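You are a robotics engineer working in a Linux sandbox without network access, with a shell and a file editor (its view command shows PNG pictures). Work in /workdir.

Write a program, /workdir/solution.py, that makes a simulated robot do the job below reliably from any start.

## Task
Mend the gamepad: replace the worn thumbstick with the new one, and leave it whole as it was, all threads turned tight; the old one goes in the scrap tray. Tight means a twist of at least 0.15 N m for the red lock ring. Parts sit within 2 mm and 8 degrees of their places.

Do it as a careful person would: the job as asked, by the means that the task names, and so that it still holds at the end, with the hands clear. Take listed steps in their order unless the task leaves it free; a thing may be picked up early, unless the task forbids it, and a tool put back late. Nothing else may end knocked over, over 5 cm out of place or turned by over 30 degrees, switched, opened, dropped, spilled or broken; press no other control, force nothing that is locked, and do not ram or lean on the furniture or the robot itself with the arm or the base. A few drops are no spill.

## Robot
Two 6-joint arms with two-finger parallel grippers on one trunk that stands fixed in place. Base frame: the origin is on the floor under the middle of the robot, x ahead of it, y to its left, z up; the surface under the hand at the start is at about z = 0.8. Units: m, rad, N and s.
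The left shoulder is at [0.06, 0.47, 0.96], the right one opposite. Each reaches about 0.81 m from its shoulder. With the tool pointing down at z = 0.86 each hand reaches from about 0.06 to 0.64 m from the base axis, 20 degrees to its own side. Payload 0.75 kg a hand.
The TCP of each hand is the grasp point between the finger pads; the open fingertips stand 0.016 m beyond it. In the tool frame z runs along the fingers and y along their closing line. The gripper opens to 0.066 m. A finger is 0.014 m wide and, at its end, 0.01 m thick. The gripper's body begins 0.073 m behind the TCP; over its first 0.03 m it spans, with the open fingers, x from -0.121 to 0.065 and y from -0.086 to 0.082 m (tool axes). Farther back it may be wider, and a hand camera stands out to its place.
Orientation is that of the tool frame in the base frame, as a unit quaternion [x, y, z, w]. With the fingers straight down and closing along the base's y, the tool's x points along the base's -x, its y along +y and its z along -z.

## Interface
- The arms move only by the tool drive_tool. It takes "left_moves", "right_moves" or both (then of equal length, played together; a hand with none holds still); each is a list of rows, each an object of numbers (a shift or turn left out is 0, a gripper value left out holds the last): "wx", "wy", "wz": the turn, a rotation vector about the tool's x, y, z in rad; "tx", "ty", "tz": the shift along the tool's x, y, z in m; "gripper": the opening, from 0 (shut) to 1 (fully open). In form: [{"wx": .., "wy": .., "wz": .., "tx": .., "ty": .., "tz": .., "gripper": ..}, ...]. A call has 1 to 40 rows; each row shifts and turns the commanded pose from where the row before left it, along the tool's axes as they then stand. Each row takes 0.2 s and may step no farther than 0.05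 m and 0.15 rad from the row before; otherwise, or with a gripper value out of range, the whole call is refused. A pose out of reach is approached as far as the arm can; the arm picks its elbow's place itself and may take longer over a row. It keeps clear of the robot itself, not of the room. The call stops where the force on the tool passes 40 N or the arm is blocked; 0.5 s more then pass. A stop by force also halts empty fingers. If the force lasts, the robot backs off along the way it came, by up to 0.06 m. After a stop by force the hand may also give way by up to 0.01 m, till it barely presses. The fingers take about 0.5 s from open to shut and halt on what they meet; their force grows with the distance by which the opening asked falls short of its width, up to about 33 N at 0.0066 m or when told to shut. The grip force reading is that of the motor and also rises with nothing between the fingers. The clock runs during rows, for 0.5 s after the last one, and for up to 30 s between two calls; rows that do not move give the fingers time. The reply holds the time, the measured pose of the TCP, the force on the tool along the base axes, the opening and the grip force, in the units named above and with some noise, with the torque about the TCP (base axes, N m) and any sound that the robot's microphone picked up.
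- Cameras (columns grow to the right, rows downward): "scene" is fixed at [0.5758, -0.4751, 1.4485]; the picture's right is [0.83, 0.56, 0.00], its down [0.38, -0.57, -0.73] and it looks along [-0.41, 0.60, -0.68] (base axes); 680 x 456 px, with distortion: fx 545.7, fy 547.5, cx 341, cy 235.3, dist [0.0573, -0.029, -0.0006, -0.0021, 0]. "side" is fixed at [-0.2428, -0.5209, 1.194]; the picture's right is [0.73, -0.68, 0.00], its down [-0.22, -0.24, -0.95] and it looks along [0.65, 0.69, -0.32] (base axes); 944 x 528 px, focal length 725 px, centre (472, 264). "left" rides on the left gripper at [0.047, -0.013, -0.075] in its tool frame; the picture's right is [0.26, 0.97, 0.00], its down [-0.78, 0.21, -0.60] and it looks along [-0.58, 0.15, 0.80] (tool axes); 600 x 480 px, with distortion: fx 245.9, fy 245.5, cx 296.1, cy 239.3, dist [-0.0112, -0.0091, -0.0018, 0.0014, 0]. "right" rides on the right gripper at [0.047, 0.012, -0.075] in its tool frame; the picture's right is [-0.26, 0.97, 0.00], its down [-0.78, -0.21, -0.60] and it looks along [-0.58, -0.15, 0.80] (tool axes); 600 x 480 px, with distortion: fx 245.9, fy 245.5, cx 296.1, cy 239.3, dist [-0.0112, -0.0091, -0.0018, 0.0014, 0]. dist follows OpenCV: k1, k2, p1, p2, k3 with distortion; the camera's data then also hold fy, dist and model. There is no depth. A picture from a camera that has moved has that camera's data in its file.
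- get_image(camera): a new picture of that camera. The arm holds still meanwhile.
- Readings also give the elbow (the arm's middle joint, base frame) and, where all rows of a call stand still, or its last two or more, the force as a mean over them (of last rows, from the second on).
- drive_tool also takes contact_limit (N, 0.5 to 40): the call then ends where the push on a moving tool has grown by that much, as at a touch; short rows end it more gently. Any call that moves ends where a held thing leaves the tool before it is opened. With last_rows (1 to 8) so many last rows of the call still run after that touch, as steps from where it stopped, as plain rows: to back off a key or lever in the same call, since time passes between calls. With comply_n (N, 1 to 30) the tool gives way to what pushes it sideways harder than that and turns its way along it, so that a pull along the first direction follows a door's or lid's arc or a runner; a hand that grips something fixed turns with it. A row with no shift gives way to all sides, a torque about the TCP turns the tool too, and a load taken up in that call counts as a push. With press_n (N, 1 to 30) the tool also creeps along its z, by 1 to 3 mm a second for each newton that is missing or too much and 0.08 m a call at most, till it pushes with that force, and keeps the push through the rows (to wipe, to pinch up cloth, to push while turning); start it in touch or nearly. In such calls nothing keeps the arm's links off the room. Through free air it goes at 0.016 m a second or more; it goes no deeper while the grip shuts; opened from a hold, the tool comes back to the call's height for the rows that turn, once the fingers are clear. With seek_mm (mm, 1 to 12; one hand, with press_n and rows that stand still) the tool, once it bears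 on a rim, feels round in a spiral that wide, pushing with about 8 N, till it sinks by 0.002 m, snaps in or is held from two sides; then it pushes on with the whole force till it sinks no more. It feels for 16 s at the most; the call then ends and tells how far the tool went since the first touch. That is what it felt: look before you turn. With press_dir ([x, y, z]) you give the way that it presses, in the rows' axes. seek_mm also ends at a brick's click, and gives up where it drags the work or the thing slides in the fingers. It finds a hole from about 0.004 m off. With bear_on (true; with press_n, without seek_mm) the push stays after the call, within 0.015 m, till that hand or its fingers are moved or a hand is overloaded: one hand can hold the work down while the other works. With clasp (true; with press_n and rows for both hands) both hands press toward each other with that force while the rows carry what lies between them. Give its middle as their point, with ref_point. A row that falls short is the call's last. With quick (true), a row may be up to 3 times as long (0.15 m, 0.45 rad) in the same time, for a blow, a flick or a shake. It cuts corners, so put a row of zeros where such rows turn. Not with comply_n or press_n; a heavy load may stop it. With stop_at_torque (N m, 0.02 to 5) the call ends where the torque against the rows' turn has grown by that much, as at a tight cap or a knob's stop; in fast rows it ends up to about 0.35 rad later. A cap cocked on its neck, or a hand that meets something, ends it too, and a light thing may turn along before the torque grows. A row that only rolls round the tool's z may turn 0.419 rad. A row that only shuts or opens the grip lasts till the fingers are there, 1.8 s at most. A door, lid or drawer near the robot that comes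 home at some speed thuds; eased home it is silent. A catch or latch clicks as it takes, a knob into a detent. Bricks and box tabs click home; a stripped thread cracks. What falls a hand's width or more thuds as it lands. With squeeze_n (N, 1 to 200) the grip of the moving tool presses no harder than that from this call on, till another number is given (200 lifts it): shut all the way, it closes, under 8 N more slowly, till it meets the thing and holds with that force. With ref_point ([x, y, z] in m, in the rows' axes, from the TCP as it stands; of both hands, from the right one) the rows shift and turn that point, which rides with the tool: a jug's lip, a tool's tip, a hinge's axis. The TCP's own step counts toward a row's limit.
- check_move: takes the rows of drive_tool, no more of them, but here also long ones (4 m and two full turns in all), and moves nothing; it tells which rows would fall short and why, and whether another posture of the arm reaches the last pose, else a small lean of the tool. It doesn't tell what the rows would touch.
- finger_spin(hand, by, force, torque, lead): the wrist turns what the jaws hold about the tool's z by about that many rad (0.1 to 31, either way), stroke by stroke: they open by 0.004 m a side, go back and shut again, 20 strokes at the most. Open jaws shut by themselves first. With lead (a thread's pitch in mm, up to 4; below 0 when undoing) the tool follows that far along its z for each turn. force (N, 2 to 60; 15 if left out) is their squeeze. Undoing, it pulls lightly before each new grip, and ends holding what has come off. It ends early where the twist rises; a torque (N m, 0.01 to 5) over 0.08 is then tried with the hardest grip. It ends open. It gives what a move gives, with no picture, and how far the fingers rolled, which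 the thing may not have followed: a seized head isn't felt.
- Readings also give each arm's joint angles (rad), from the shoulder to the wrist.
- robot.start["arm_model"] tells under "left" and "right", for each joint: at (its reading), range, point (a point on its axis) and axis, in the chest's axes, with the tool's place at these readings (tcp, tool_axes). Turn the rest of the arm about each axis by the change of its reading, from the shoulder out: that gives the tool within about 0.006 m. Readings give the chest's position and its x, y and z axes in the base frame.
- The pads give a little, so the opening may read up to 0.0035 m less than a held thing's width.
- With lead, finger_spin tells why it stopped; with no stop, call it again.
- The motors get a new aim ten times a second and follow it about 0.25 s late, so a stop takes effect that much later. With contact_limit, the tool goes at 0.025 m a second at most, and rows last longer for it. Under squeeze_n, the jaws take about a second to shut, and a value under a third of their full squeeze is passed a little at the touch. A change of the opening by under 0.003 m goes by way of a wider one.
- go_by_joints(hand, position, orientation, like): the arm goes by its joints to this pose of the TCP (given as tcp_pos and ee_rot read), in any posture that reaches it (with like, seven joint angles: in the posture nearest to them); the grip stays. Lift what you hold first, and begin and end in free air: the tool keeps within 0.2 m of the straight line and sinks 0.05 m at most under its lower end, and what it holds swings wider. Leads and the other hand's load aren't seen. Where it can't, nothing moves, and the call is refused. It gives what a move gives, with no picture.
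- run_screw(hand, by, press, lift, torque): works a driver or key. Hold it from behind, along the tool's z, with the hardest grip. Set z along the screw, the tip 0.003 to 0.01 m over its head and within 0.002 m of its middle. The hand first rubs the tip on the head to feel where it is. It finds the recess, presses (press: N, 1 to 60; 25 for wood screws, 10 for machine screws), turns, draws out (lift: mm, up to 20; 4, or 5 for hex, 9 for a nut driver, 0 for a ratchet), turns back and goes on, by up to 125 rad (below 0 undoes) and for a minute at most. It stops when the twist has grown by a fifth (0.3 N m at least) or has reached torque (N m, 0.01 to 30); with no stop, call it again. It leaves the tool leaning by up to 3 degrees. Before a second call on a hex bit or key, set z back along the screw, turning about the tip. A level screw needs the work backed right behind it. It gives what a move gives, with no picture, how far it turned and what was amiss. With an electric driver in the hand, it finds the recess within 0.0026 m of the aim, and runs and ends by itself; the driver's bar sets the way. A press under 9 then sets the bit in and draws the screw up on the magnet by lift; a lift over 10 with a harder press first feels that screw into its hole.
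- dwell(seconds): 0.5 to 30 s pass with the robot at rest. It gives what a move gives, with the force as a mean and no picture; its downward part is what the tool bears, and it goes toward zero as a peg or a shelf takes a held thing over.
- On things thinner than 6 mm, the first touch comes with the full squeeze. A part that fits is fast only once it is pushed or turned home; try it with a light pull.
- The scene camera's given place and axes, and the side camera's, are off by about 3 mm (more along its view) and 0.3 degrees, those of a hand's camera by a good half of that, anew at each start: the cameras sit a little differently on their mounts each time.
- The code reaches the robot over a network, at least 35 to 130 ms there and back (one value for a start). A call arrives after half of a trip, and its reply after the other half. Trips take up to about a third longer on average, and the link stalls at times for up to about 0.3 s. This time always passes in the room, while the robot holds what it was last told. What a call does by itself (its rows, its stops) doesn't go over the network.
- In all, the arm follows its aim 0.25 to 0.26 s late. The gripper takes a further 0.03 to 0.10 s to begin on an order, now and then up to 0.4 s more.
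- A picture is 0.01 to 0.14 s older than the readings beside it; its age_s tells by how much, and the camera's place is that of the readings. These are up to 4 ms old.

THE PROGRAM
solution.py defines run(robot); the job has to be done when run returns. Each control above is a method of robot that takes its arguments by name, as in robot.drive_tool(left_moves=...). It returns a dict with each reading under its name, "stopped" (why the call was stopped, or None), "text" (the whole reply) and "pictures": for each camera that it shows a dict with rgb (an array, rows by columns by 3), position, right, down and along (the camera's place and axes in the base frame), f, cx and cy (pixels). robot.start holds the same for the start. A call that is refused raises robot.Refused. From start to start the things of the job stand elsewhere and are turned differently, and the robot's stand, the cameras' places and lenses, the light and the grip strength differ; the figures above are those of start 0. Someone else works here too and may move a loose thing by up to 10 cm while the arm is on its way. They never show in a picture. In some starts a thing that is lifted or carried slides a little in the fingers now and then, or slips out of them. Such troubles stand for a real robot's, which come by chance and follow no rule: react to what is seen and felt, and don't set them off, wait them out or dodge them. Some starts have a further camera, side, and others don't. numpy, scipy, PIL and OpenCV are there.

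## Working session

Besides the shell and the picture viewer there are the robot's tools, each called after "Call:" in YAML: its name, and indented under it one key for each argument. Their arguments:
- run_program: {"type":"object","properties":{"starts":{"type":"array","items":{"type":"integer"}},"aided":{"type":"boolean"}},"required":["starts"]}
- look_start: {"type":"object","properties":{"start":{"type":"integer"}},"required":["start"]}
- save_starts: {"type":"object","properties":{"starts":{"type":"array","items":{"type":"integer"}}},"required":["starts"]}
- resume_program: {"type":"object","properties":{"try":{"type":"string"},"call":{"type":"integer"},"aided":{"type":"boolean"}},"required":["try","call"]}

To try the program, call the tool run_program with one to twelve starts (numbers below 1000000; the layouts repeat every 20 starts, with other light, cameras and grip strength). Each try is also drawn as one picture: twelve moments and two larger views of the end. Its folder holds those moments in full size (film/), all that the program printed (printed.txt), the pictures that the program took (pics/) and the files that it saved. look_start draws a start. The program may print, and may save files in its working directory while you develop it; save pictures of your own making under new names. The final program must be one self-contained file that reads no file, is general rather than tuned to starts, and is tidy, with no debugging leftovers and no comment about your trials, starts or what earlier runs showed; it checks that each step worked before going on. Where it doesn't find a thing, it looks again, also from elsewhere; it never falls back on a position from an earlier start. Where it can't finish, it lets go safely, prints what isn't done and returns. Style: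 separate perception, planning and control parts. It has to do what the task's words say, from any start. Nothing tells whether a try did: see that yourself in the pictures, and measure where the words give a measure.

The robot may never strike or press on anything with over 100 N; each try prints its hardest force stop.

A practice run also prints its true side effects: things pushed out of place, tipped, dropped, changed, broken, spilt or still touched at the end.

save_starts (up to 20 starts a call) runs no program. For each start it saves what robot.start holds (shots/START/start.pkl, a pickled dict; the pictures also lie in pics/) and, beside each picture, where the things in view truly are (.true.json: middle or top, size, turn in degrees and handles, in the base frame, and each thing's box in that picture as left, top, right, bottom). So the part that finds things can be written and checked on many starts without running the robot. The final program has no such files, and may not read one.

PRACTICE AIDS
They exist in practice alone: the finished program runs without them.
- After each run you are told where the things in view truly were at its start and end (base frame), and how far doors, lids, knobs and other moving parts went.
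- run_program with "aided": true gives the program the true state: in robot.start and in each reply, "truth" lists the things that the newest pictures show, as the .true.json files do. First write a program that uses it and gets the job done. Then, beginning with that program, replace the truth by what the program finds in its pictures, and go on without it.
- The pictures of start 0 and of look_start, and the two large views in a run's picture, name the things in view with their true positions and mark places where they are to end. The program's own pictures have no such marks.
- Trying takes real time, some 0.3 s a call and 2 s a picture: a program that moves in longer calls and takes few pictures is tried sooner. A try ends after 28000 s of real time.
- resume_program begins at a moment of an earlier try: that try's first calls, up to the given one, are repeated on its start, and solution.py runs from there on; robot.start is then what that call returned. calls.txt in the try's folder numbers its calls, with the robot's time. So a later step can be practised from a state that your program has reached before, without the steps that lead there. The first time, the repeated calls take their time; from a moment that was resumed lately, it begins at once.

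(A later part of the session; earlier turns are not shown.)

Call:
run_program:
  starts: [289,290,291,292,293,294,295,296,297,298,299,300]
  aided: false

```text
start 289: the program ran to its end; ended at 758 s after 572 calls; force stops 0; side effects: none; picture: runs/050_start289/film.png
truly, at the start (base frame, m): new thumbstick middle [0.384, 0.223, 0.82], turned 54.0 degrees; red lock ring middle [0.363, 0.121, 0.835], turned -90.0 degrees; black oval cover middle [0.363, 0.095, 0.837], turned -90.0 degrees; worn thumbstick middle [0.363, 0.121, 0.836], turned -90.0 degrees; pad scrap top [0.332, -0.153, 0.804], turned -90.0 degrees; repair card middle [0.445, -0.109, 0.85], turned -85.0 degrees; spare part block middle [0.325, -0.057, 0.806], turned -90.0 degrees; scrap tray middle [0.332, -0.153, 0.811], turned -90.0 degrees; white gamepad middle [0.367, 0.095, 0.826], turned -90.0 degrees; white trackball middle [0.362, 0.292, 0.818], turned -102.0 degrees; blue parts tray middle [0.362, 0.292, 0.808], turned -102.0 degrees; steel parts dish middle [0.6, -0.13, 0.821], turned -90.0 degrees; white battery cell middle [0.679, 0.0, 0.807], turned -90.0 degrees; kitchen scale tare button middle [0.564, 0.335, 0.819], slid to -0.0 (shut 0.0, open 0.002); purple battery cell middle [0.709, 0.0, 0.807], turned -90.0 degrees; cell tester key middle [0.688, 0.092, 0.818], slid to -0.0 (shut 0.0, open 0.002)
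truly, at the end (base frame, m): new thumbstick middle [0.363, 0.121, 0.836], turned 89.0 degrees; red lock ring middle [0.363, 0.121, 0.835], turned 177.0 degrees; black oval cover middle [0.362, 0.095, 0.837], turned -92.0 degrees; worn thumbstick middle [0.321, -0.148, 0.814], turned 103.0 degrees; pad scrap top [0.333, -0.151, 0.804], turned -90.0 degrees; white trackball middle [0.362, 0.292, 0.818], turned -102.0 degrees; blue parts tray middle [0.362, 0.292, 0.808], turned -102.0 degrees; scrap tray middle [0.333, -0.151, 0.811], turned -90.0 degrees; kitchen scale tare button middle [0.564, 0.335, 0.819], slid to -0.0 (shut 0.0, open 0.002); white gamepad middle [0.366, 0.095, 0.826], turned -92.0 degrees; repair card middle [0.445, -0.109, 0.85], turned -85.0 degrees; spare part block middle [0.325, -0.057, 0.806], turned -90.0 degrees
truly, parts that move: kitchen scale tare button slides from 0 (shut) to 2 (open) mm: -0 at the start, -0 to -0 on the way, -0 at the end; cell tester key slides from 0 (shut) to 2 (open) mm: -0 at the start, -0 to -0 on the way, -0 at the end; sprung contact slides from 0 (shut) to 5 (open) mm: -0 at the start, -0 to -0 on the way, -0 at the end; curing time dial turns from 0 (shut) to 180 (open) degrees: 0 at the start, 0 to 0 on the way, 0 at the end; right rear paddle slides from 0 (shut) to 1 (open) mm: -0 at the start, -0 to -0 on the way, -0 at the end
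The gamepad is mended.

start 290: the program ran to its end; ended at 844 s after 643 calls; force stops 0; side effects: none; picture: runs/050_start290/film.png
truly, at the start (base frame, m): new thumbstick middle [0.247, -0.018, 0.82], turned 125.0 degrees; red lock ring middle [0.313, 0.121, 0.835], turned -90.0 degrees; black oval cover middle [0.313, 0.095, 0.837], turned -90.0 degrees; worn thumbstick middle [0.313, 0.121, 0.836], turned -90.0 degrees; pad scrap top [0.282, -0.153, 0.804], turned -90.0 degrees; repair card middle [0.407, -0.112, 0.85], turned -92.0 degrees; scrap tray middle [0.282, -0.153, 0.811], turned -90.0 degrees; spare part block middle [0.275, -0.057, 0.806], turned -90.0 degrees; white trackball middle [0.44, 0.185, 0.818], turned -114.0 degrees; kitchen scale tare button middle [0.514, 0.335, 0.819], slid to -0.0 (shut 0.0, open 0.002); blue parts tray middle [0.44, 0.185, 0.808], turned -114.0 degrees; white gamepad middle [0.317, 0.095, 0.826], turned -90.0 degrees; steel parts dish middle [0.55, -0.13, 0.821], turned -90.0 degrees; kitchen scale middle [0.6, 0.39, 0.809], turned -90.0 degrees; grey resin ball cup middle [0.62, 0.22, 0.806], turned -90.0 degrees; sprung contact middle [0.669, 0.145, 0.824], slid to -0.0 (shut 0.0, open 0.005)
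truly, at the end (base frame, m): new thumbstick middle [0.313, 0.121, 0.836], turned 90.0 degrees; red lock ring middle [0.313, 0.121, 0.835], turned -176.0 degrees; black oval cover middle [0.313, 0.095, 0.837], turned -91.0 degrees; worn thumbstick middle [0.271, -0.139, 0.814], turned 126.0 degrees; pad scrap top [0.283, -0.152, 0.804], turned -90.0 degrees; scrap tray middle [0.283, -0.152, 0.811], turned -90.0 degrees; kitchen scale tare button middle [0.514, 0.335, 0.819], slid to -0.0 (shut 0.0, open 0.002); white trackball middle [0.44, 0.185, 0.818], turned -114.0 degrees; blue parts tray middle [0.44, 0.185, 0.808], turned -114.0 degrees; white gamepad middle [0.317, 0.095, 0.826], turned -91.0 degrees; repair card middle [0.407, -0.112, 0.85], turned -92.0 degrees; spare part block middle [0.275, -0.057, 0.806], turned -90.0 degrees; kitchen scale middle [0.6, 0.39, 0.809], turned -90.0 degrees; gamepad back shell middle [0.525, 0.637, 0.821], turned -90.0 degrees
truly, parts that move: kitchen scale tare button slides from 0 (shut) to 2 (open) mm: -0 at the start, -0 to -0 on the way, -0 at the end; sprung contact slides from 0 (shut) to 5 (open) mm: -0 at the start, -0 to -0 on the way, -0 at the end; cell tester key slides from 0 (shut) to 2 (open) mm: -0 at the start, -0 to -0 on the way, -0 at the end
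The gamepad is mended.

start 291: the program ran to its end; ended at 776 s after 606 calls; force stops 0; side effects: none; picture: runs/050_start291/film.png
truly, at the start (base frame, m): new thumbstick middle [0.549, 0.056, 0.82], turned -82.0 degrees; red lock ring middle [0.413, 0.121, 0.835], turned -90.0 degrees; black oval cover middle [0.413, 0.095, 0.837], turned -90.0 degrees; worn thumbstick middle [0.413, 0.121, 0.836], turned -90.0 degrees; pad scrap top [0.382, -0.153, 0.804], turned -90.0 degrees; white trackball middle [0.517, 0.281, 0.818], turned -56.0 degrees; white gamepad middle [0.417, 0.095, 0.826], turned -90.0 degrees; blue parts tray middle [0.517, 0.281, 0.808], turned -56.0 degrees; spare part block middle [0.375, -0.057, 0.806], turned -90.0 degrees; scrap tray middle [0.382, -0.153, 0.811], turned -90.0 degrees; kitchen scale tare button middle [0.614, 0.335, 0.819], slid to -0.0 (shut 0.0, open 0.002); repair card middle [0.501, -0.117, 0.85], turned -84.0 degrees; grey resin ball cup middle [0.72, 0.22, 0.806], turned -90.0 degrees; kitchen scale middle [0.7, 0.39, 0.809], turned -90.0 degrees; cell tester key middle [0.738, 0.092, 0.818], slid to -0.0 (shut 0.0, open 0.002); sprung contact middle [0.769, 0.145, 0.824], slid to -0.0 (shut 0.0, open 0.005)
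truly, at the end (base frame, m): new thumbstick middle [0.413, 0.122, 0.836], turned -92.0 degrees; red lock ring middle [0.413, 0.122, 0.835], turned 129.0 degrees; black oval cover middle [0.412, 0.096, 0.837], turned -91.0 degrees; worn thumbstick middle [0.37, -0.138, 0.814], turned 119.0 degrees; pad scrap top [0.382, -0.152, 0.804], turned -90.0 degrees; scrap tray middle [0.382, -0.152, 0.811], turned -90.0 degrees; white trackball middle [0.517, 0.281, 0.818], turned -56.0 degrees; blue parts tray middle [0.517, 0.281, 0.808], turned -56.0 degrees; white gamepad middle [0.416, 0.096, 0.826], turned -91.0 degrees; repair card middle [0.501, -0.117, 0.85], turned -84.0 degrees; kitchen scale tare button middle [0.614, 0.335, 0.819], slid to -0.0 (shut 0.0, open 0.002); spare part block middle [0.375, -0.057, 0.806], turned -90.0 degrees
truly, parts that move: kitchen scale tare button slides from 0 (shut) to 2 (open) mm: -0 at the start, -0 to -0 on the way, -0 at the end; cell tester key slides from 0 (shut) to 2 (open) mm: -0 at the start, -0 to -0 on the way, -0 at the end; sprung contact slides from 0 (shut) to 5 (open) mm: -0 at the start, -0 to -0 on the way, -0 at the end; top drawer slides from 0 (shut) to 315 (open) mm: 0 at the start, 0 to 0 on the way, 0 at the end
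The gamepad is mended.

start 292: the program ran to its end; ended at 819 s after 627 calls; force stops 0; side effects: none; picture: runs/050_start292/film.png
truly, at the start (base frame, m): new thumbstick middle [0.215, -0.159, 0.82], turned 134.0 degrees; red lock ring middle [0.313, 0.071, 0.835], turned -90.0 degrees; black oval cover middle [0.313, 0.045, 0.837], turned -90.0 degrees; worn thumbstick middle [0.313, 0.071, 0.836], turned -90.0 degrees; pad scrap top [0.282, -0.203, 0.804], turned -90.0 degrees; repair card middle [0.411, -0.175, 0.85], turned -90.0 degrees; white gamepad middle [0.317, 0.045, 0.826], turned -90.0 degrees; scrap tray middle [0.282, -0.203, 0.811], turned -90.0 degrees; spare part block middle [0.275, -0.107, 0.806], turned -90.0 degrees; white trackball middle [0.401, 0.234, 0.818], turned -105.0 degrees; blue parts tray middle [0.401, 0.234, 0.808], turned -105.0 degrees; steel parts dish middle [0.55, -0.18, 0.821], turned -90.0 degrees; kitchen scale tare button middle [0.514, 0.285, 0.819], slid to -0.0 (shut 0.0, open 0.002); white battery cell middle [0.629, -0.05, 0.807], turned -90.0 degrees; grey resin ball cup middle [0.62, 0.17, 0.806], turned -90.0 degrees
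truly, at the end (base frame, m): new thumbstick middle [0.313, 0.071, 0.836], turned 86.0 degrees; red lock ring middle [0.313, 0.071, 0.835], turned -139.0 degrees; black oval cover middle [0.312, 0.045, 0.837], turned -92.0 degrees; worn thumbstick middle [0.271, -0.189, 0.814], turned 124.0 degrees; pad scrap top [0.282, -0.202, 0.804], turned -90.0 degrees; scrap tray middle [0.282, -0.202, 0.811], turned -90.0 degrees; white trackball middle [0.401, 0.234, 0.818], turned -105.0 degrees; blue parts tray middle [0.401, 0.234, 0.808], turned -105.0 degrees; repair card middle [0.411, -0.175, 0.85], turned -90.0 degrees; spare part block middle [0.275, -0.107, 0.806], turned -90.0 degrees; white gamepad middle [0.316, 0.045, 0.826], turned -92.0 degrees; kitchen scale middle [0.6, 0.34, 0.809], turned -90.0 degrees; steel parts dish middle [0.55, -0.18, 0.821], turned -90.0 degrees
truly, parts that move: kitchen scale tare button slides from 0 (shut) to 2 (open) mm: -0 at the start, -0 to -0 on the way, -0 at the end; cell tester key slides from 0 (shut) to 2 (open) mm: -0 at the start, -0 to -0 on the way, -0 at the end; left rear paddle slides from 0 (shut) to 1 (open) mm: -0 at the start, -0 to -0 on the way, -0 at the end; sprung contact slides from 0 (shut) to 5 (open) mm: -0 at the start, -0 to -0 on the way, -0 at the end
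screw ring tight: the lock ring is not seen where it was
The gamepad is mended.

start 293: the program ran to its end; ended at 862 s after 686 calls; force stops 0; side effects: none; picture: runs/050_start293/film.png
truly, at the start (base frame, m): new thumbstick middle [0.376, 0.123, 0.82], turned 174.0 degrees; red lock ring middle [0.313, 0.021, 0.835], turned -90.0 degrees; black oval cover middle [0.313, -0.005, 0.837], turned -90.0 degrees; worn thumbstick middle [0.313, 0.021, 0.836], turned -90.0 degrees; pad scrap top [0.282, -0.253, 0.804], turned -90.0 degrees; spare part block middle [0.275, -0.157, 0.806], turned -90.0 degrees; repair card middle [0.399, -0.228, 0.85], turned -84.0 degrees; white trackball middle [0.44, 0.081, 0.818], turned -87.0 degrees; white gamepad middle [0.317, -0.005, 0.826], turned -90.0 degrees; scrap tray middle [0.282, -0.253, 0.811], turned -90.0 degrees; blue parts tray middle [0.44, 0.081, 0.808], turned -87.0 degrees; kitchen scale tare button middle [0.514, 0.235, 0.819], slid to -0.0 (shut 0.0, open 0.002); steel parts dish middle [0.55, -0.23, 0.821], turned -90.0 degrees; grey resin ball cup middle [0.62, 0.12, 0.806], turned -90.0 degrees; white battery cell middle [0.629, -0.1, 0.807], turned -90.0 degrees; kitchen scale middle [0.6, 0.29, 0.809], turned -90.0 degrees
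truly, at the end (base frame, m): new thumbstick middle [0.313, 0.022, 0.836], turned 86.0 degrees; red lock ring middle [0.313, 0.021, 0.835], turned 72.0 degrees; black oval cover middle [0.313, -0.005, 0.837], turned -92.0 degrees; worn thumbstick middle [0.284, -0.237, 0.82], turned -90.0 degrees; pad scrap top [0.282, -0.253, 0.804], turned -90.0 degrees; scrap tray middle [0.282, -0.253, 0.811], turned -90.0 degrees; repair card middle [0.399, -0.228, 0.85], turned -84.0 degrees; spare part block middle [0.275, -0.157, 0.806], turned -90.0 degrees; gamepad back shell middle [0.525, 0.537, 0.821], turned -90.0 degrees; kitchen scale tare button middle [0.514, 0.235, 0.819], slid to -0.0 (shut 0.0, open 0.002); left rear paddle middle [0.525, 0.577, 0.83], slid to -0.0 (shut 0.0, open 0.001); steel parts dish middle [0.55, -0.23, 0.821], turned -90.0 degrees; white trackball middle [0.44, 0.081, 0.818], turned -87.0 degrees; kitchen scale middle [0.6, 0.29, 0.809], turned -90.0 degrees
truly, parts that move: kitchen scale tare button slides from 0 (shut) to 2 (open) mm: -0 at the start, -0 to -0 on the way, -0 at the end; cell tester key slides from 0 (shut) to 2 (open) mm: -0 at the start, -0 to -0 on the way, -0 at the end; left rear paddle slides from 0 (shut) to 1 (open) mm: -0 at the start, -0 to -0 on the way, -0 at the end; sprung contact slides from 0 (shut) to 5 (open) mm: -0 at the start, -0 to -0 on the way, -0 at the end
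The gamepad is mended.

start 294: the program ran to its end; ended at 719 s after 558 calls; force stops 0; side effects: none; picture: runs/050_start294/film.png
truly, at the start (base frame, m): new thumbstick middle [0.267, 0.079, 0.82], turned 32.0 degrees; red lock ring middle [0.363, 0.221, 0.835], turned -90.0 degrees; black oval cover middle [0.363, 0.195, 0.837], turned -90.0 degrees; worn thumbstick middle [0.363, 0.221, 0.836], turned -90.0 degrees; pad scrap top [0.332, -0.053, 0.804], turned -90.0 degrees; spare part block middle [0.325, 0.043, 0.806], turned -90.0 degrees; scrap tray middle [0.332, -0.053, 0.811], turned -90.0 degrees; repair card middle [0.452, -0.012, 0.85], turned -91.0 degrees; white trackball middle [0.383, 0.401, 0.818], turned -115.0 degrees; blue parts tray middle [0.383, 0.401, 0.808], turned -115.0 degrees; white gamepad middle [0.367, 0.195, 0.826], turned -90.0 degrees; kitchen scale tare button middle [0.564, 0.435, 0.819], slid to -0.0 (shut 0.0, open 0.002); steel parts dish middle [0.6, -0.03, 0.821], turned -90.0 degrees; kitchen scale middle [0.65, 0.49, 0.809], turned -90.0 degrees; grey resin ball cup middle [0.67, 0.32, 0.806], turned -90.0 degrees; sprung contact middle [0.719, 0.245, 0.824], slid to -0.0 (shut 0.0, open 0.005)
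truly, at the end (base frame, m): new thumbstick middle [0.363, 0.221, 0.836], turned 85.0 degrees; red lock ring middle [0.363, 0.221, 0.835], turned -169.0 degrees; black oval cover middle [0.362, 0.195, 0.837], turned -93.0 degrees; worn thumbstick middle [0.334, -0.055, 0.824], turned -72.0 degrees; pad scrap top [0.332, -0.054, 0.804], turned -90.0 degrees; white trackball middle [0.383, 0.401, 0.818], turned -115.0 degrees; blue parts tray middle [0.383, 0.401, 0.808], turned -115.0 degrees; white gamepad middle [0.366, 0.195, 0.826], turned -92.0 degrees; kitchen scale tare button middle [0.564, 0.435, 0.819], slid to -0.0 (shut 0.0, open 0.002); scrap tray middle [0.332, -0.054, 0.811], turned -90.0 degrees; spare part block middle [0.325, 0.043, 0.806], turned -90.0 degrees
truly, parts that move: kitchen scale tare button slides from 0 (shut) to 2 (open) mm: -0 at the start, -0 to -0 on the way, -0 at the end; sprung contact slides from 0 (shut) to 5 (open) mm: -0 at the start, -0 to -0 on the way, -0 at the end; cell tester key slides from 0 (shut) to 2 (open) mm: -0 at the start, -0 to -0 on the way, -0 at the end; top drawer slides from 0 (shut) to 315 (open) mm: 0 at the start, 0 to 0 on the way, 0 at the end; second drawer slides from 0 (shut) to 315 (open) mm: 0 at the start, 0 to 0 on the way, 0 at the end
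The gamepad is mended.

start 295: the program ran to its end; ended at 976 s after 702 calls; force stops 0; side effects: none; picture: runs/050_start295/film.png
truly, at the start (base frame, m): new thumbstick middle [0.424, 0.042, 0.82], turned 56.0 degrees; red lock ring middle [0.313, 0.121, 0.835], turned -90.0 degrees; black oval cover middle [0.313, 0.095, 0.837], turned -90.0 degrees; worn thumbstick middle [0.313, 0.121, 0.836], turned -90.0 degrees; pad scrap top [0.282, -0.153, 0.804], turned -90.0 degrees; repair card middle [0.402, -0.125, 0.85], turned -91.0 degrees; scrap tray middle [0.282, -0.153, 0.811], turned -90.0 degrees; spare part block middle [0.275, -0.057, 0.806], turned -90.0 degrees; white trackball middle [0.39, 0.24, 0.818], turned -108.0 degrees; blue parts tray middle [0.39, 0.24, 0.808], turned -108.0 degrees; white gamepad middle [0.317, 0.095, 0.826], turned -90.0 degrees; steel parts dish middle [0.55, -0.13, 0.821], turned -90.0 degrees; kitchen scale tare button middle [0.514, 0.335, 0.819], slid to -0.0 (shut 0.0, open 0.002); grey resin ball cup middle [0.62, 0.22, 0.806], turned -90.0 degrees; white battery cell middle [0.629, 0.0, 0.807], turned -90.0 degrees; kitchen scale middle [0.6, 0.39, 0.809], turned -90.0 degrees
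truly, at the end (base frame, m): new thumbstick middle [0.312, 0.122, 0.836], turned -87.0 degrees; red lock ring middle [0.312, 0.122, 0.835], turned 161.0 degrees; black oval cover middle [0.312, 0.096, 0.837], turned -89.0 degrees; worn thumbstick middle [0.272, -0.145, 0.814], turned 129.0 degrees; pad scrap top [0.282, -0.153, 0.804], turned -90.0 degrees; white trackball middle [0.39, 0.24, 0.818], turned -108.0 degrees; blue parts tray middle [0.39, 0.24, 0.808], turned -108.0 degrees; scrap tray middle [0.282, -0.153, 0.811], turned -90.0 degrees; kitchen scale tare button middle [0.514, 0.335, 0.819], slid to -0.0 (shut 0.0, open 0.002); repair card middle [0.419, -0.129, 0.85], turned -93.0 degrees; white gamepad middle [0.316, 0.096, 0.826], turned -89.0 degrees; spare part block middle [0.275, -0.057, 0.806], turned -90.0 degrees; kitchen scale middle [0.6, 0.39, 0.809], turned -90.0 degrees; gamepad back shell middle [0.525, 0.637, 0.821], turned -90.0 degrees
truly, parts that move: kitchen scale tare button slides from 0 (shut) to 2 (open) mm: -0 at the start, -0 to -0 on the way, -0 at the end; cell tester key slides from 0 (shut) to 2 (open) mm: -0 at the start, -0 to -0 on the way, -0 at the end; sprung contact slides from 0 (shut) to 5 (open) mm: -0 at the start, -0 to -0 on the way, -0 at the end
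plug in new stick: the new thumbstick is not seen where it was
plug in new stick: no hand can take the new thumbstick to its place
plug in new stick: no hand can take the new thumbstick to its place
plug in new stick: no hand can take the new thumbstick to its place
plug in new stick: no hand can take the new thumbstick to its place
The gamepad is mended.

start 296: the program ran to its end; ended at 1544 s after 793 calls; force stops 0; side effects: none; picture: runs/050_start296/film.png
truly, at the start (base frame, m): new thumbstick middle [0.361, -0.042, 0.81], turned -23.0 degrees; red lock ring middle [0.413, 0.171, 0.835], turned -90.0 degrees; black oval cover middle [0.413, 0.145, 0.837], turned -90.0 degrees; worn thumbstick middle [0.413, 0.171, 0.836], turned -90.0 degrees; pad scrap top [0.382, -0.105, 0.804], turned -89.0 degrees; scrap tray middle [0.382, -0.105, 0.811], turned -89.0 degrees; spare part block middle [0.391, -0.003, 0.806], turned -111.0 degrees; white gamepad middle [0.417, 0.145, 0.826], turned -90.0 degrees; repair card middle [0.499, -0.065, 0.85], turned -89.0 degrees; white trackball middle [0.541, 0.245, 0.818], turned -119.0 degrees; blue parts tray middle [0.541, 0.245, 0.808], turned -119.0 degrees; steel parts dish middle [0.65, -0.08, 0.821], turned -90.0 degrees; kitchen scale tare button middle [0.614, 0.385, 0.819], slid to -0.0 (shut 0.0, open 0.002); grey resin ball cup middle [0.72, 0.27, 0.806], turned -90.0 degrees; cell tester key middle [0.738, 0.142, 0.818], slid to -0.0 (shut 0.0, open 0.002); white battery cell middle [0.729, 0.05, 0.807], turned -90.0 degrees
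truly, at the end (base frame, m): new thumbstick middle [0.414, 0.171, 0.836], turned 89.0 degrees; red lock ring middle [0.414, 0.17, 0.835], turned -172.0 degrees; black oval cover middle [0.394, 0.268, 0.806], turned 179.0 degrees; worn thumbstick middle [0.383, -0.105, 0.824], turned -89.0 degrees; pad scrap top [0.383, -0.106, 0.804], turned -89.0 degrees; white gamepad middle [0.417, 0.144, 0.826], turned -92.0 degrees; scrap tray middle [0.383, -0.106, 0.811], turned -89.0 degrees; white trackball middle [0.541, 0.245, 0.818], turned -119.0 degrees; blue parts tray middle [0.541, 0.245, 0.808], turned -119.0 degrees; kitchen scale tare button middle [0.614, 0.385, 0.819], slid to -0.0 (shut 0.0, open 0.002)
truly, parts that move: kitchen scale tare button slides from 0 (shut) to 2 (open) mm: -0 at the start, -0 to -0 on the way, -0 at the end; cell tester key slides from 0 (shut) to 2 (open) mm: -0 at the start, -0 to -0 on the way, -0 at the end; sprung contact slides from 0 (shut) to 5 (open) mm: -0 at the start, -0 to -0 on the way, -0 at the end
plug in new stick: no hand can take the new thumbstick to its place
press cover on: the cover is not seen where it was
press cover on: stopped in row 8 (left hand): the held thing left the tool; the commanded pose is now the measured one
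press cover on: the cover was not found
press cover on: the cover was not found
press cover on: the cover was not found
press cover on: the cover was not found
press cover on: the cover was not found
press cover on: the cover was not found
press cover on: the cover was not found
Not done: press cover on.

start 297: the program ran to its end; ended at 888 s after 659 calls; force stops 0; side effects: none; picture: runs/050_start297/film.png
truly, at the start (base frame, m): new thumbstick middle [0.415, -0.062, 0.82], turned 47.0 degrees; red lock ring middle [0.313, 0.021, 0.835], turned -90.0 degrees; black oval cover middle [0.313, -0.005, 0.837], turned -90.0 degrees; worn thumbstick middle [0.313, 0.021, 0.836], turned -90.0 degrees; pad scrap top [0.282, -0.253, 0.804], turned -90.0 degrees; white gamepad middle [0.317, -0.005, 0.826], turned -90.0 degrees; white trackball middle [0.353, 0.219, 0.818], turned -110.0 degrees; blue parts tray middle [0.353, 0.219, 0.808], turned -110.0 degrees; spare part block middle [0.275, -0.157, 0.806], turned -90.0 degrees; repair card middle [0.404, -0.214, 0.85], turned -93.0 degrees; scrap tray middle [0.282, -0.253, 0.811], turned -90.0 degrees; kitchen scale tare button middle [0.514, 0.235, 0.819], slid to -0.0 (shut 0.0, open 0.002); grey resin ball cup middle [0.62, 0.12, 0.806], turned -90.0 degrees; cell tester key middle [0.638, -0.008, 0.818], slid to -0.0 (shut 0.0, open 0.002); sprung contact middle [0.669, 0.045, 0.824], slid to -0.0 (shut 0.0, open 0.005); cell tester middle [0.66, 0.02, 0.814], turned -90.0 degrees
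truly, at the end (base frame, m): new thumbstick middle [0.312, 0.022, 0.836], turned 91.0 degrees; red lock ring middle [0.312, 0.022, 0.835], turned -137.0 degrees; black oval cover middle [0.312, -0.004, 0.837], turned -88.0 degrees; worn thumbstick middle [0.284, -0.239, 0.814], turned 89.0 degrees; pad scrap top [0.282, -0.252, 0.804], turned -90.0 degrees; scrap tray middle [0.282, -0.252, 0.811], turned -90.0 degrees; white trackball middle [0.353, 0.219, 0.818], turned -110.0 degrees; repair card middle [0.404, -0.214, 0.85], turned -93.0 degrees; blue parts tray middle [0.353, 0.219, 0.808], turned -110.0 degrees; spare part block middle [0.275, -0.157, 0.806], turned -90.0 degrees; gamepad back shell middle [0.525, 0.537, 0.821], turned -90.0 degrees; kitchen scale tare button middle [0.514, 0.235, 0.819], slid to -0.0 (shut 0.0, open 0.002); left rear paddle middle [0.525, 0.577, 0.83], slid to -0.0 (shut 0.0, open 0.001); steel parts dish middle [0.55, -0.23, 0.821], turned -90.0 degrees
truly, parts that move: kitchen scale tare button slides from 0 (shut) to 2 (open) mm: -0 at the start, -0 to -0 on the way, -0 at the end; cell tester key slides from 0 (shut) to 2 (open) mm: -0 at the start, -0 to -0 on the way, -0 at the end; sprung contact slides from 0 (shut) to 5 (open) mm: -0 at the start, -0 to -0 on the way, -0 at the end; left rear paddle slides from 0 (shut) to 1 (open) mm: -0 at the start, -0 to -0 on the way, -0 at the end
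screw ring tight: the lock ring is not seen where it was
The gamepad is mended.

start 298: the program ran to its end; ended at 788 s after 605 calls; force stops 0; side effects: none; picture: runs/050_start298/film.png
truly, at the start (base frame, m): new thumbstick middle [0.284, -0.041, 0.82], turned -73.0 degrees; red lock ring middle [0.363, 0.071, 0.835], turned -90.0 degrees; black oval cover middle [0.363, 0.045, 0.837], turned -90.0 degrees; worn thumbstick middle [0.363, 0.071, 0.836], turned -90.0 degrees; pad scrap top [0.332, -0.203, 0.804], turned -90.0 degrees; spare part block middle [0.325, -0.107, 0.806], turned -90.0 degrees; scrap tray middle [0.332, -0.203, 0.811], turned -90.0 degrees; repair card middle [0.445, -0.176, 0.85], turned -90.0 degrees; white gamepad middle [0.367, 0.045, 0.826], turned -90.0 degrees; white trackball middle [0.457, 0.212, 0.818], turned -94.0 degrees; blue parts tray middle [0.457, 0.212, 0.808], turned -94.0 degrees; kitchen scale tare button middle [0.564, 0.285, 0.819], slid to -0.0 (shut 0.0, open 0.002); steel parts dish middle [0.6, -0.18, 0.821], turned -90.0 degrees; grey resin ball cup middle [0.67, 0.17, 0.806], turned -90.0 degrees; white battery cell middle [0.679, -0.05, 0.807], turned -90.0 degrees; cell tester key middle [0.688, 0.042, 0.818], slid to -0.0 (shut 0.0, open 0.002)
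truly, at the end (base frame, m): new thumbstick middle [0.362, 0.072, 0.836], turned -89.0 degrees; red lock ring middle [0.362, 0.072, 0.835], turned 132.0 degrees; black oval cover middle [0.362, 0.046, 0.837], turned -90.0 degrees; worn thumbstick middle [0.319, -0.189, 0.814], turned 123.0 degrees; pad scrap top [0.333, -0.201, 0.804], turned -90.0 degrees; scrap tray middle [0.333, -0.201, 0.811], turned -90.0 degrees; repair card middle [0.445, -0.176, 0.85], turned -90.0 degrees; white trackball middle [0.457, 0.212, 0.818], turned -94.0 degrees; blue parts tray middle [0.457, 0.212, 0.808], turned -94.0 degrees; spare part block middle [0.325, -0.107, 0.806], turned -90.0 degrees; kitchen scale tare button middle [0.564, 0.285, 0.819], slid to -0.0 (shut 0.0, open 0.002); white gamepad middle [0.366, 0.046, 0.826], turned -89.0 degrees
truly, parts that move: kitchen scale tare button slides from 0 (shut) to 2 (open) mm: -0 at the start, -0 to -0 on the way, -0 at the end; cell tester key slides from 0 (shut) to 2 (open) mm: -0 at the start, -0 to -0 on the way, -0 at the end; sprung contact slides from 0 (shut) to 5 (open) mm: -0 at the start, -0 to -0 on the way, -0 at the end; top drawer slides from 0 (shut) to 315 (open) mm: 0 at the start, 0 to 0 on the way, 0 at the end; second drawer slides from 0 (shut) to 315 (open) mm: 0 at the start, 0 to 0 on the way, 0 at the end
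The gamepad is mended.

start 299: the program ran to its end; ended at 883 s after 674 calls; force stops 0; side effects: none; picture: runs/050_start299/film.png
truly, at the start (base frame, m): new thumbstick middle [0.271, -0.006, 0.816], turned -167.0 degrees; red lock ring middle [0.313, 0.121, 0.835], turned -90.0 degrees; black oval cover middle [0.313, 0.095, 0.837], turned -90.0 degrees; worn thumbstick middle [0.313, 0.121, 0.836], turned -90.0 degrees; pad scrap top [0.282, -0.153, 0.804], turned -90.0 degrees; repair card middle [0.404, -0.127, 0.85], turned -93.0 degrees; scrap tray middle [0.282, -0.153, 0.811], turned -90.0 degrees; spare part block middle [0.261, -0.048, 0.806], turned -95.0 degrees; white gamepad middle [0.317, 0.095, 0.826], turned -90.0 degrees; white trackball middle [0.444, 0.209, 0.818], turned -96.0 degrees; steel parts dish middle [0.55, -0.13, 0.821], turned -90.0 degrees; blue parts tray middle [0.444, 0.209, 0.808], turned -96.0 degrees; kitchen scale tare button middle [0.514, 0.335, 0.819], slid to -0.0 (shut 0.0, open 0.002); white battery cell middle [0.629, 0.0, 0.807], turned -90.0 degrees; purple battery cell middle [0.659, 0.0, 0.807], turned -90.0 degrees; cell tester key middle [0.638, 0.092, 0.818], slid to -0.0 (shut 0.0, open 0.002)
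truly, at the end (base frame, m): new thumbstick middle [0.313, 0.121, 0.836], turned 91.0 degrees; red lock ring middle [0.313, 0.121, 0.835], turned 147.0 degrees; black oval cover middle [0.313, 0.095, 0.837], turned -92.0 degrees; worn thumbstick middle [0.269, -0.138, 0.814], turned 120.0 degrees; pad scrap top [0.282, -0.153, 0.804], turned -90.0 degrees; scrap tray middle [0.282, -0.153, 0.811], turned -90.0 degrees; white trackball middle [0.444, 0.209, 0.818], turned -96.0 degrees; kitchen scale tare button middle [0.514, 0.335, 0.819], slid to -0.0 (shut 0.0, open 0.002); blue parts tray middle [0.444, 0.209, 0.808], turned -96.0 degrees; white gamepad middle [0.317, 0.095, 0.826], turned -91.0 degrees; repair card middle [0.404, -0.127, 0.85], turned -93.0 degrees; kitchen scale middle [0.6, 0.39, 0.809], turned -90.0 degrees; spare part block middle [0.265, -0.047, 0.806], turned -98.0 degrees; gamepad back shell middle [0.525, 0.637, 0.821], turned -90.0 degrees
truly, parts that move: kitchen scale tare button slides from 0 (shut) to 2 (open) mm: -0 at the start, -0 to -0 on the way, -0 at the end; cell tester key slides from 0 (shut) to 2 (open) mm: -0 at the start, -0 to -0 on the way, -0 at the end; sprung contact slides from 0 (shut) to 5 (open) mm: -0 at the start, -0 to -0 on the way, -0 at the end
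plug in new stick: something is in the way of the fingers at the new thumbstick
The gamepad is mended.

start 300: the program ran to its end; ended at 801 s after 647 calls; force stops 0; side effects: none; picture: runs/050_start300/film.png
truly, at the start (base frame, m): new thumbstick middle [0.384, 0.216, 0.82], turned 3.0 degrees; red lock ring middle [0.363, 0.121, 0.835], turned -90.0 degrees; black oval cover middle [0.363, 0.095, 0.837], turned -90.0 degrees; worn thumbstick middle [0.363, 0.121, 0.836], turned -90.0 degrees; pad scrap top [0.332, -0.153, 0.804], turned -90.0 degrees; spare part block middle [0.325, -0.057, 0.806], turned -90.0 degrees; repair card middle [0.444, -0.117, 0.85], turned -97.0 degrees; white gamepad middle [0.367, 0.095, 0.826], turned -90.0 degrees; scrap tray middle [0.332, -0.153, 0.811], turned -90.0 degrees; steel parts dish middle [0.6, -0.13, 0.821], turned -90.0 degrees; white trackball middle [0.47, 0.285, 0.818], turned -114.0 degrees; blue parts tray middle [0.47, 0.285, 0.808], turned -114.0 degrees; white battery cell middle [0.679, 0.0, 0.807], turned -90.0 degrees; cell tester key middle [0.688, 0.092, 0.818], slid to -0.0 (shut 0.0, open 0.002); purple battery cell middle [0.709, 0.0, 0.807], turned -90.0 degrees; cell tester middle [0.71, 0.12, 0.814], turned -90.0 degrees
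truly, at the end (base frame, m): new thumbstick middle [0.364, 0.121, 0.836], turned -93.0 degrees; red lock ring middle [0.364, 0.121, 0.835], turned 153.0 degrees; black oval cover middle [0.362, 0.095, 0.837], turned -93.0 degrees; worn thumbstick middle [0.328, -0.144, 0.814], turned 123.0 degrees; pad scrap top [0.332, -0.154, 0.804], turned -90.0 degrees; white trackball middle [0.47, 0.285, 0.818], turned -114.0 degrees; blue parts tray middle [0.47, 0.285, 0.808], turned -114.0 degrees; scrap tray middle [0.332, -0.154, 0.811], turned -90.0 degrees; white gamepad middle [0.366, 0.094, 0.826], turned -93.0 degrees; kitchen scale tare button middle [0.564, 0.335, 0.819], slid to -0.0 (shut 0.0, open 0.002); repair card middle [0.444, -0.117, 0.85], turned -97.0 degrees; spare part block middle [0.325, -0.057, 0.806], turned -90.0 degrees
truly, parts that move: cell tester key slides from 0 (shut) to 2 (open) mm: -0 at the start, -0 to -0 on the way, -0 at the end; kitchen scale tare button slides from 0 (shut) to 2 (open) mm: -0 at the start, -0 to -0 on the way, -0 at the end; sprung contact slides from 0 (shut) to 5 (open) mm: -0 at the start, -0 to -0 on the way, -0 at the end; top drawer slides from 0 (shut) to 315 (open) mm: 0 at the start, 0 to 0 on the way, 0 at the end
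The gamepad is mended.
```

```bash
cd /workdir; ls runs/050_start296; ls runs/050_start296/pics | wc -l; cat runs/050_start296/printed.txt; grep -n "left the tool" runs/050_start296/calls.txt | cut -c1-300; tail -5 runs/050_start296/calls.txt | cut -c1-200; cat dev/tile.py
```

```text
calls.txt
film
film.png
pics
printed.txt
solution.py
346
plug in new stick: no hand can take the new thumbstick to its place
press cover on: the cover is not seen where it was
press cover on: stopped in row 8 (left hand): the held thing left the tool; the commanded pose is now the measured one
press cover on: the cover was not found
press cover on: the cover was not found
press cover on: the cover was not found
press cover on: the cover was not found
press cover on: the cover was not found
press cover on: the cover was not found
press cover on: the cover was not found
Not done: press cover on.
789 1507.2 s drive_tool
790 1507.3 s get_image
791 1538.2 s drive_tool
792 1539.0 s drive_tool
793 1543.6 s drive_tool
import cv2,numpy as np,glob,sys
# tile.py run out name1 name2 ... : tiles pictures of a final run
run,out,*ns=sys.argv[1:]
def get(n):
    f=glob.glob(f'/workdir/runs/{run}/pics/{int(n):03d}_*.png')[0]
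    return cv2.putText((255*(cv2.resize(cv2.imread(f),(500,400))/255.)**0.75).astype(np.uint8).copy(),f.split('/')[-1][:-4],(5,25),0,0.8,(0,0,255),2)
ims=[get(n) for n in ns]
c=2 if len(ims) in(2,4) else min(3,len(ims))
while len(ims)%c: ims.append(ims[0]*0)
cv2.imwrite(f'/workdir/pics/{out}.png',np.vstack([np.hstack(ims[i:i+c]) for i in range(0,len(ims),c)]))
```

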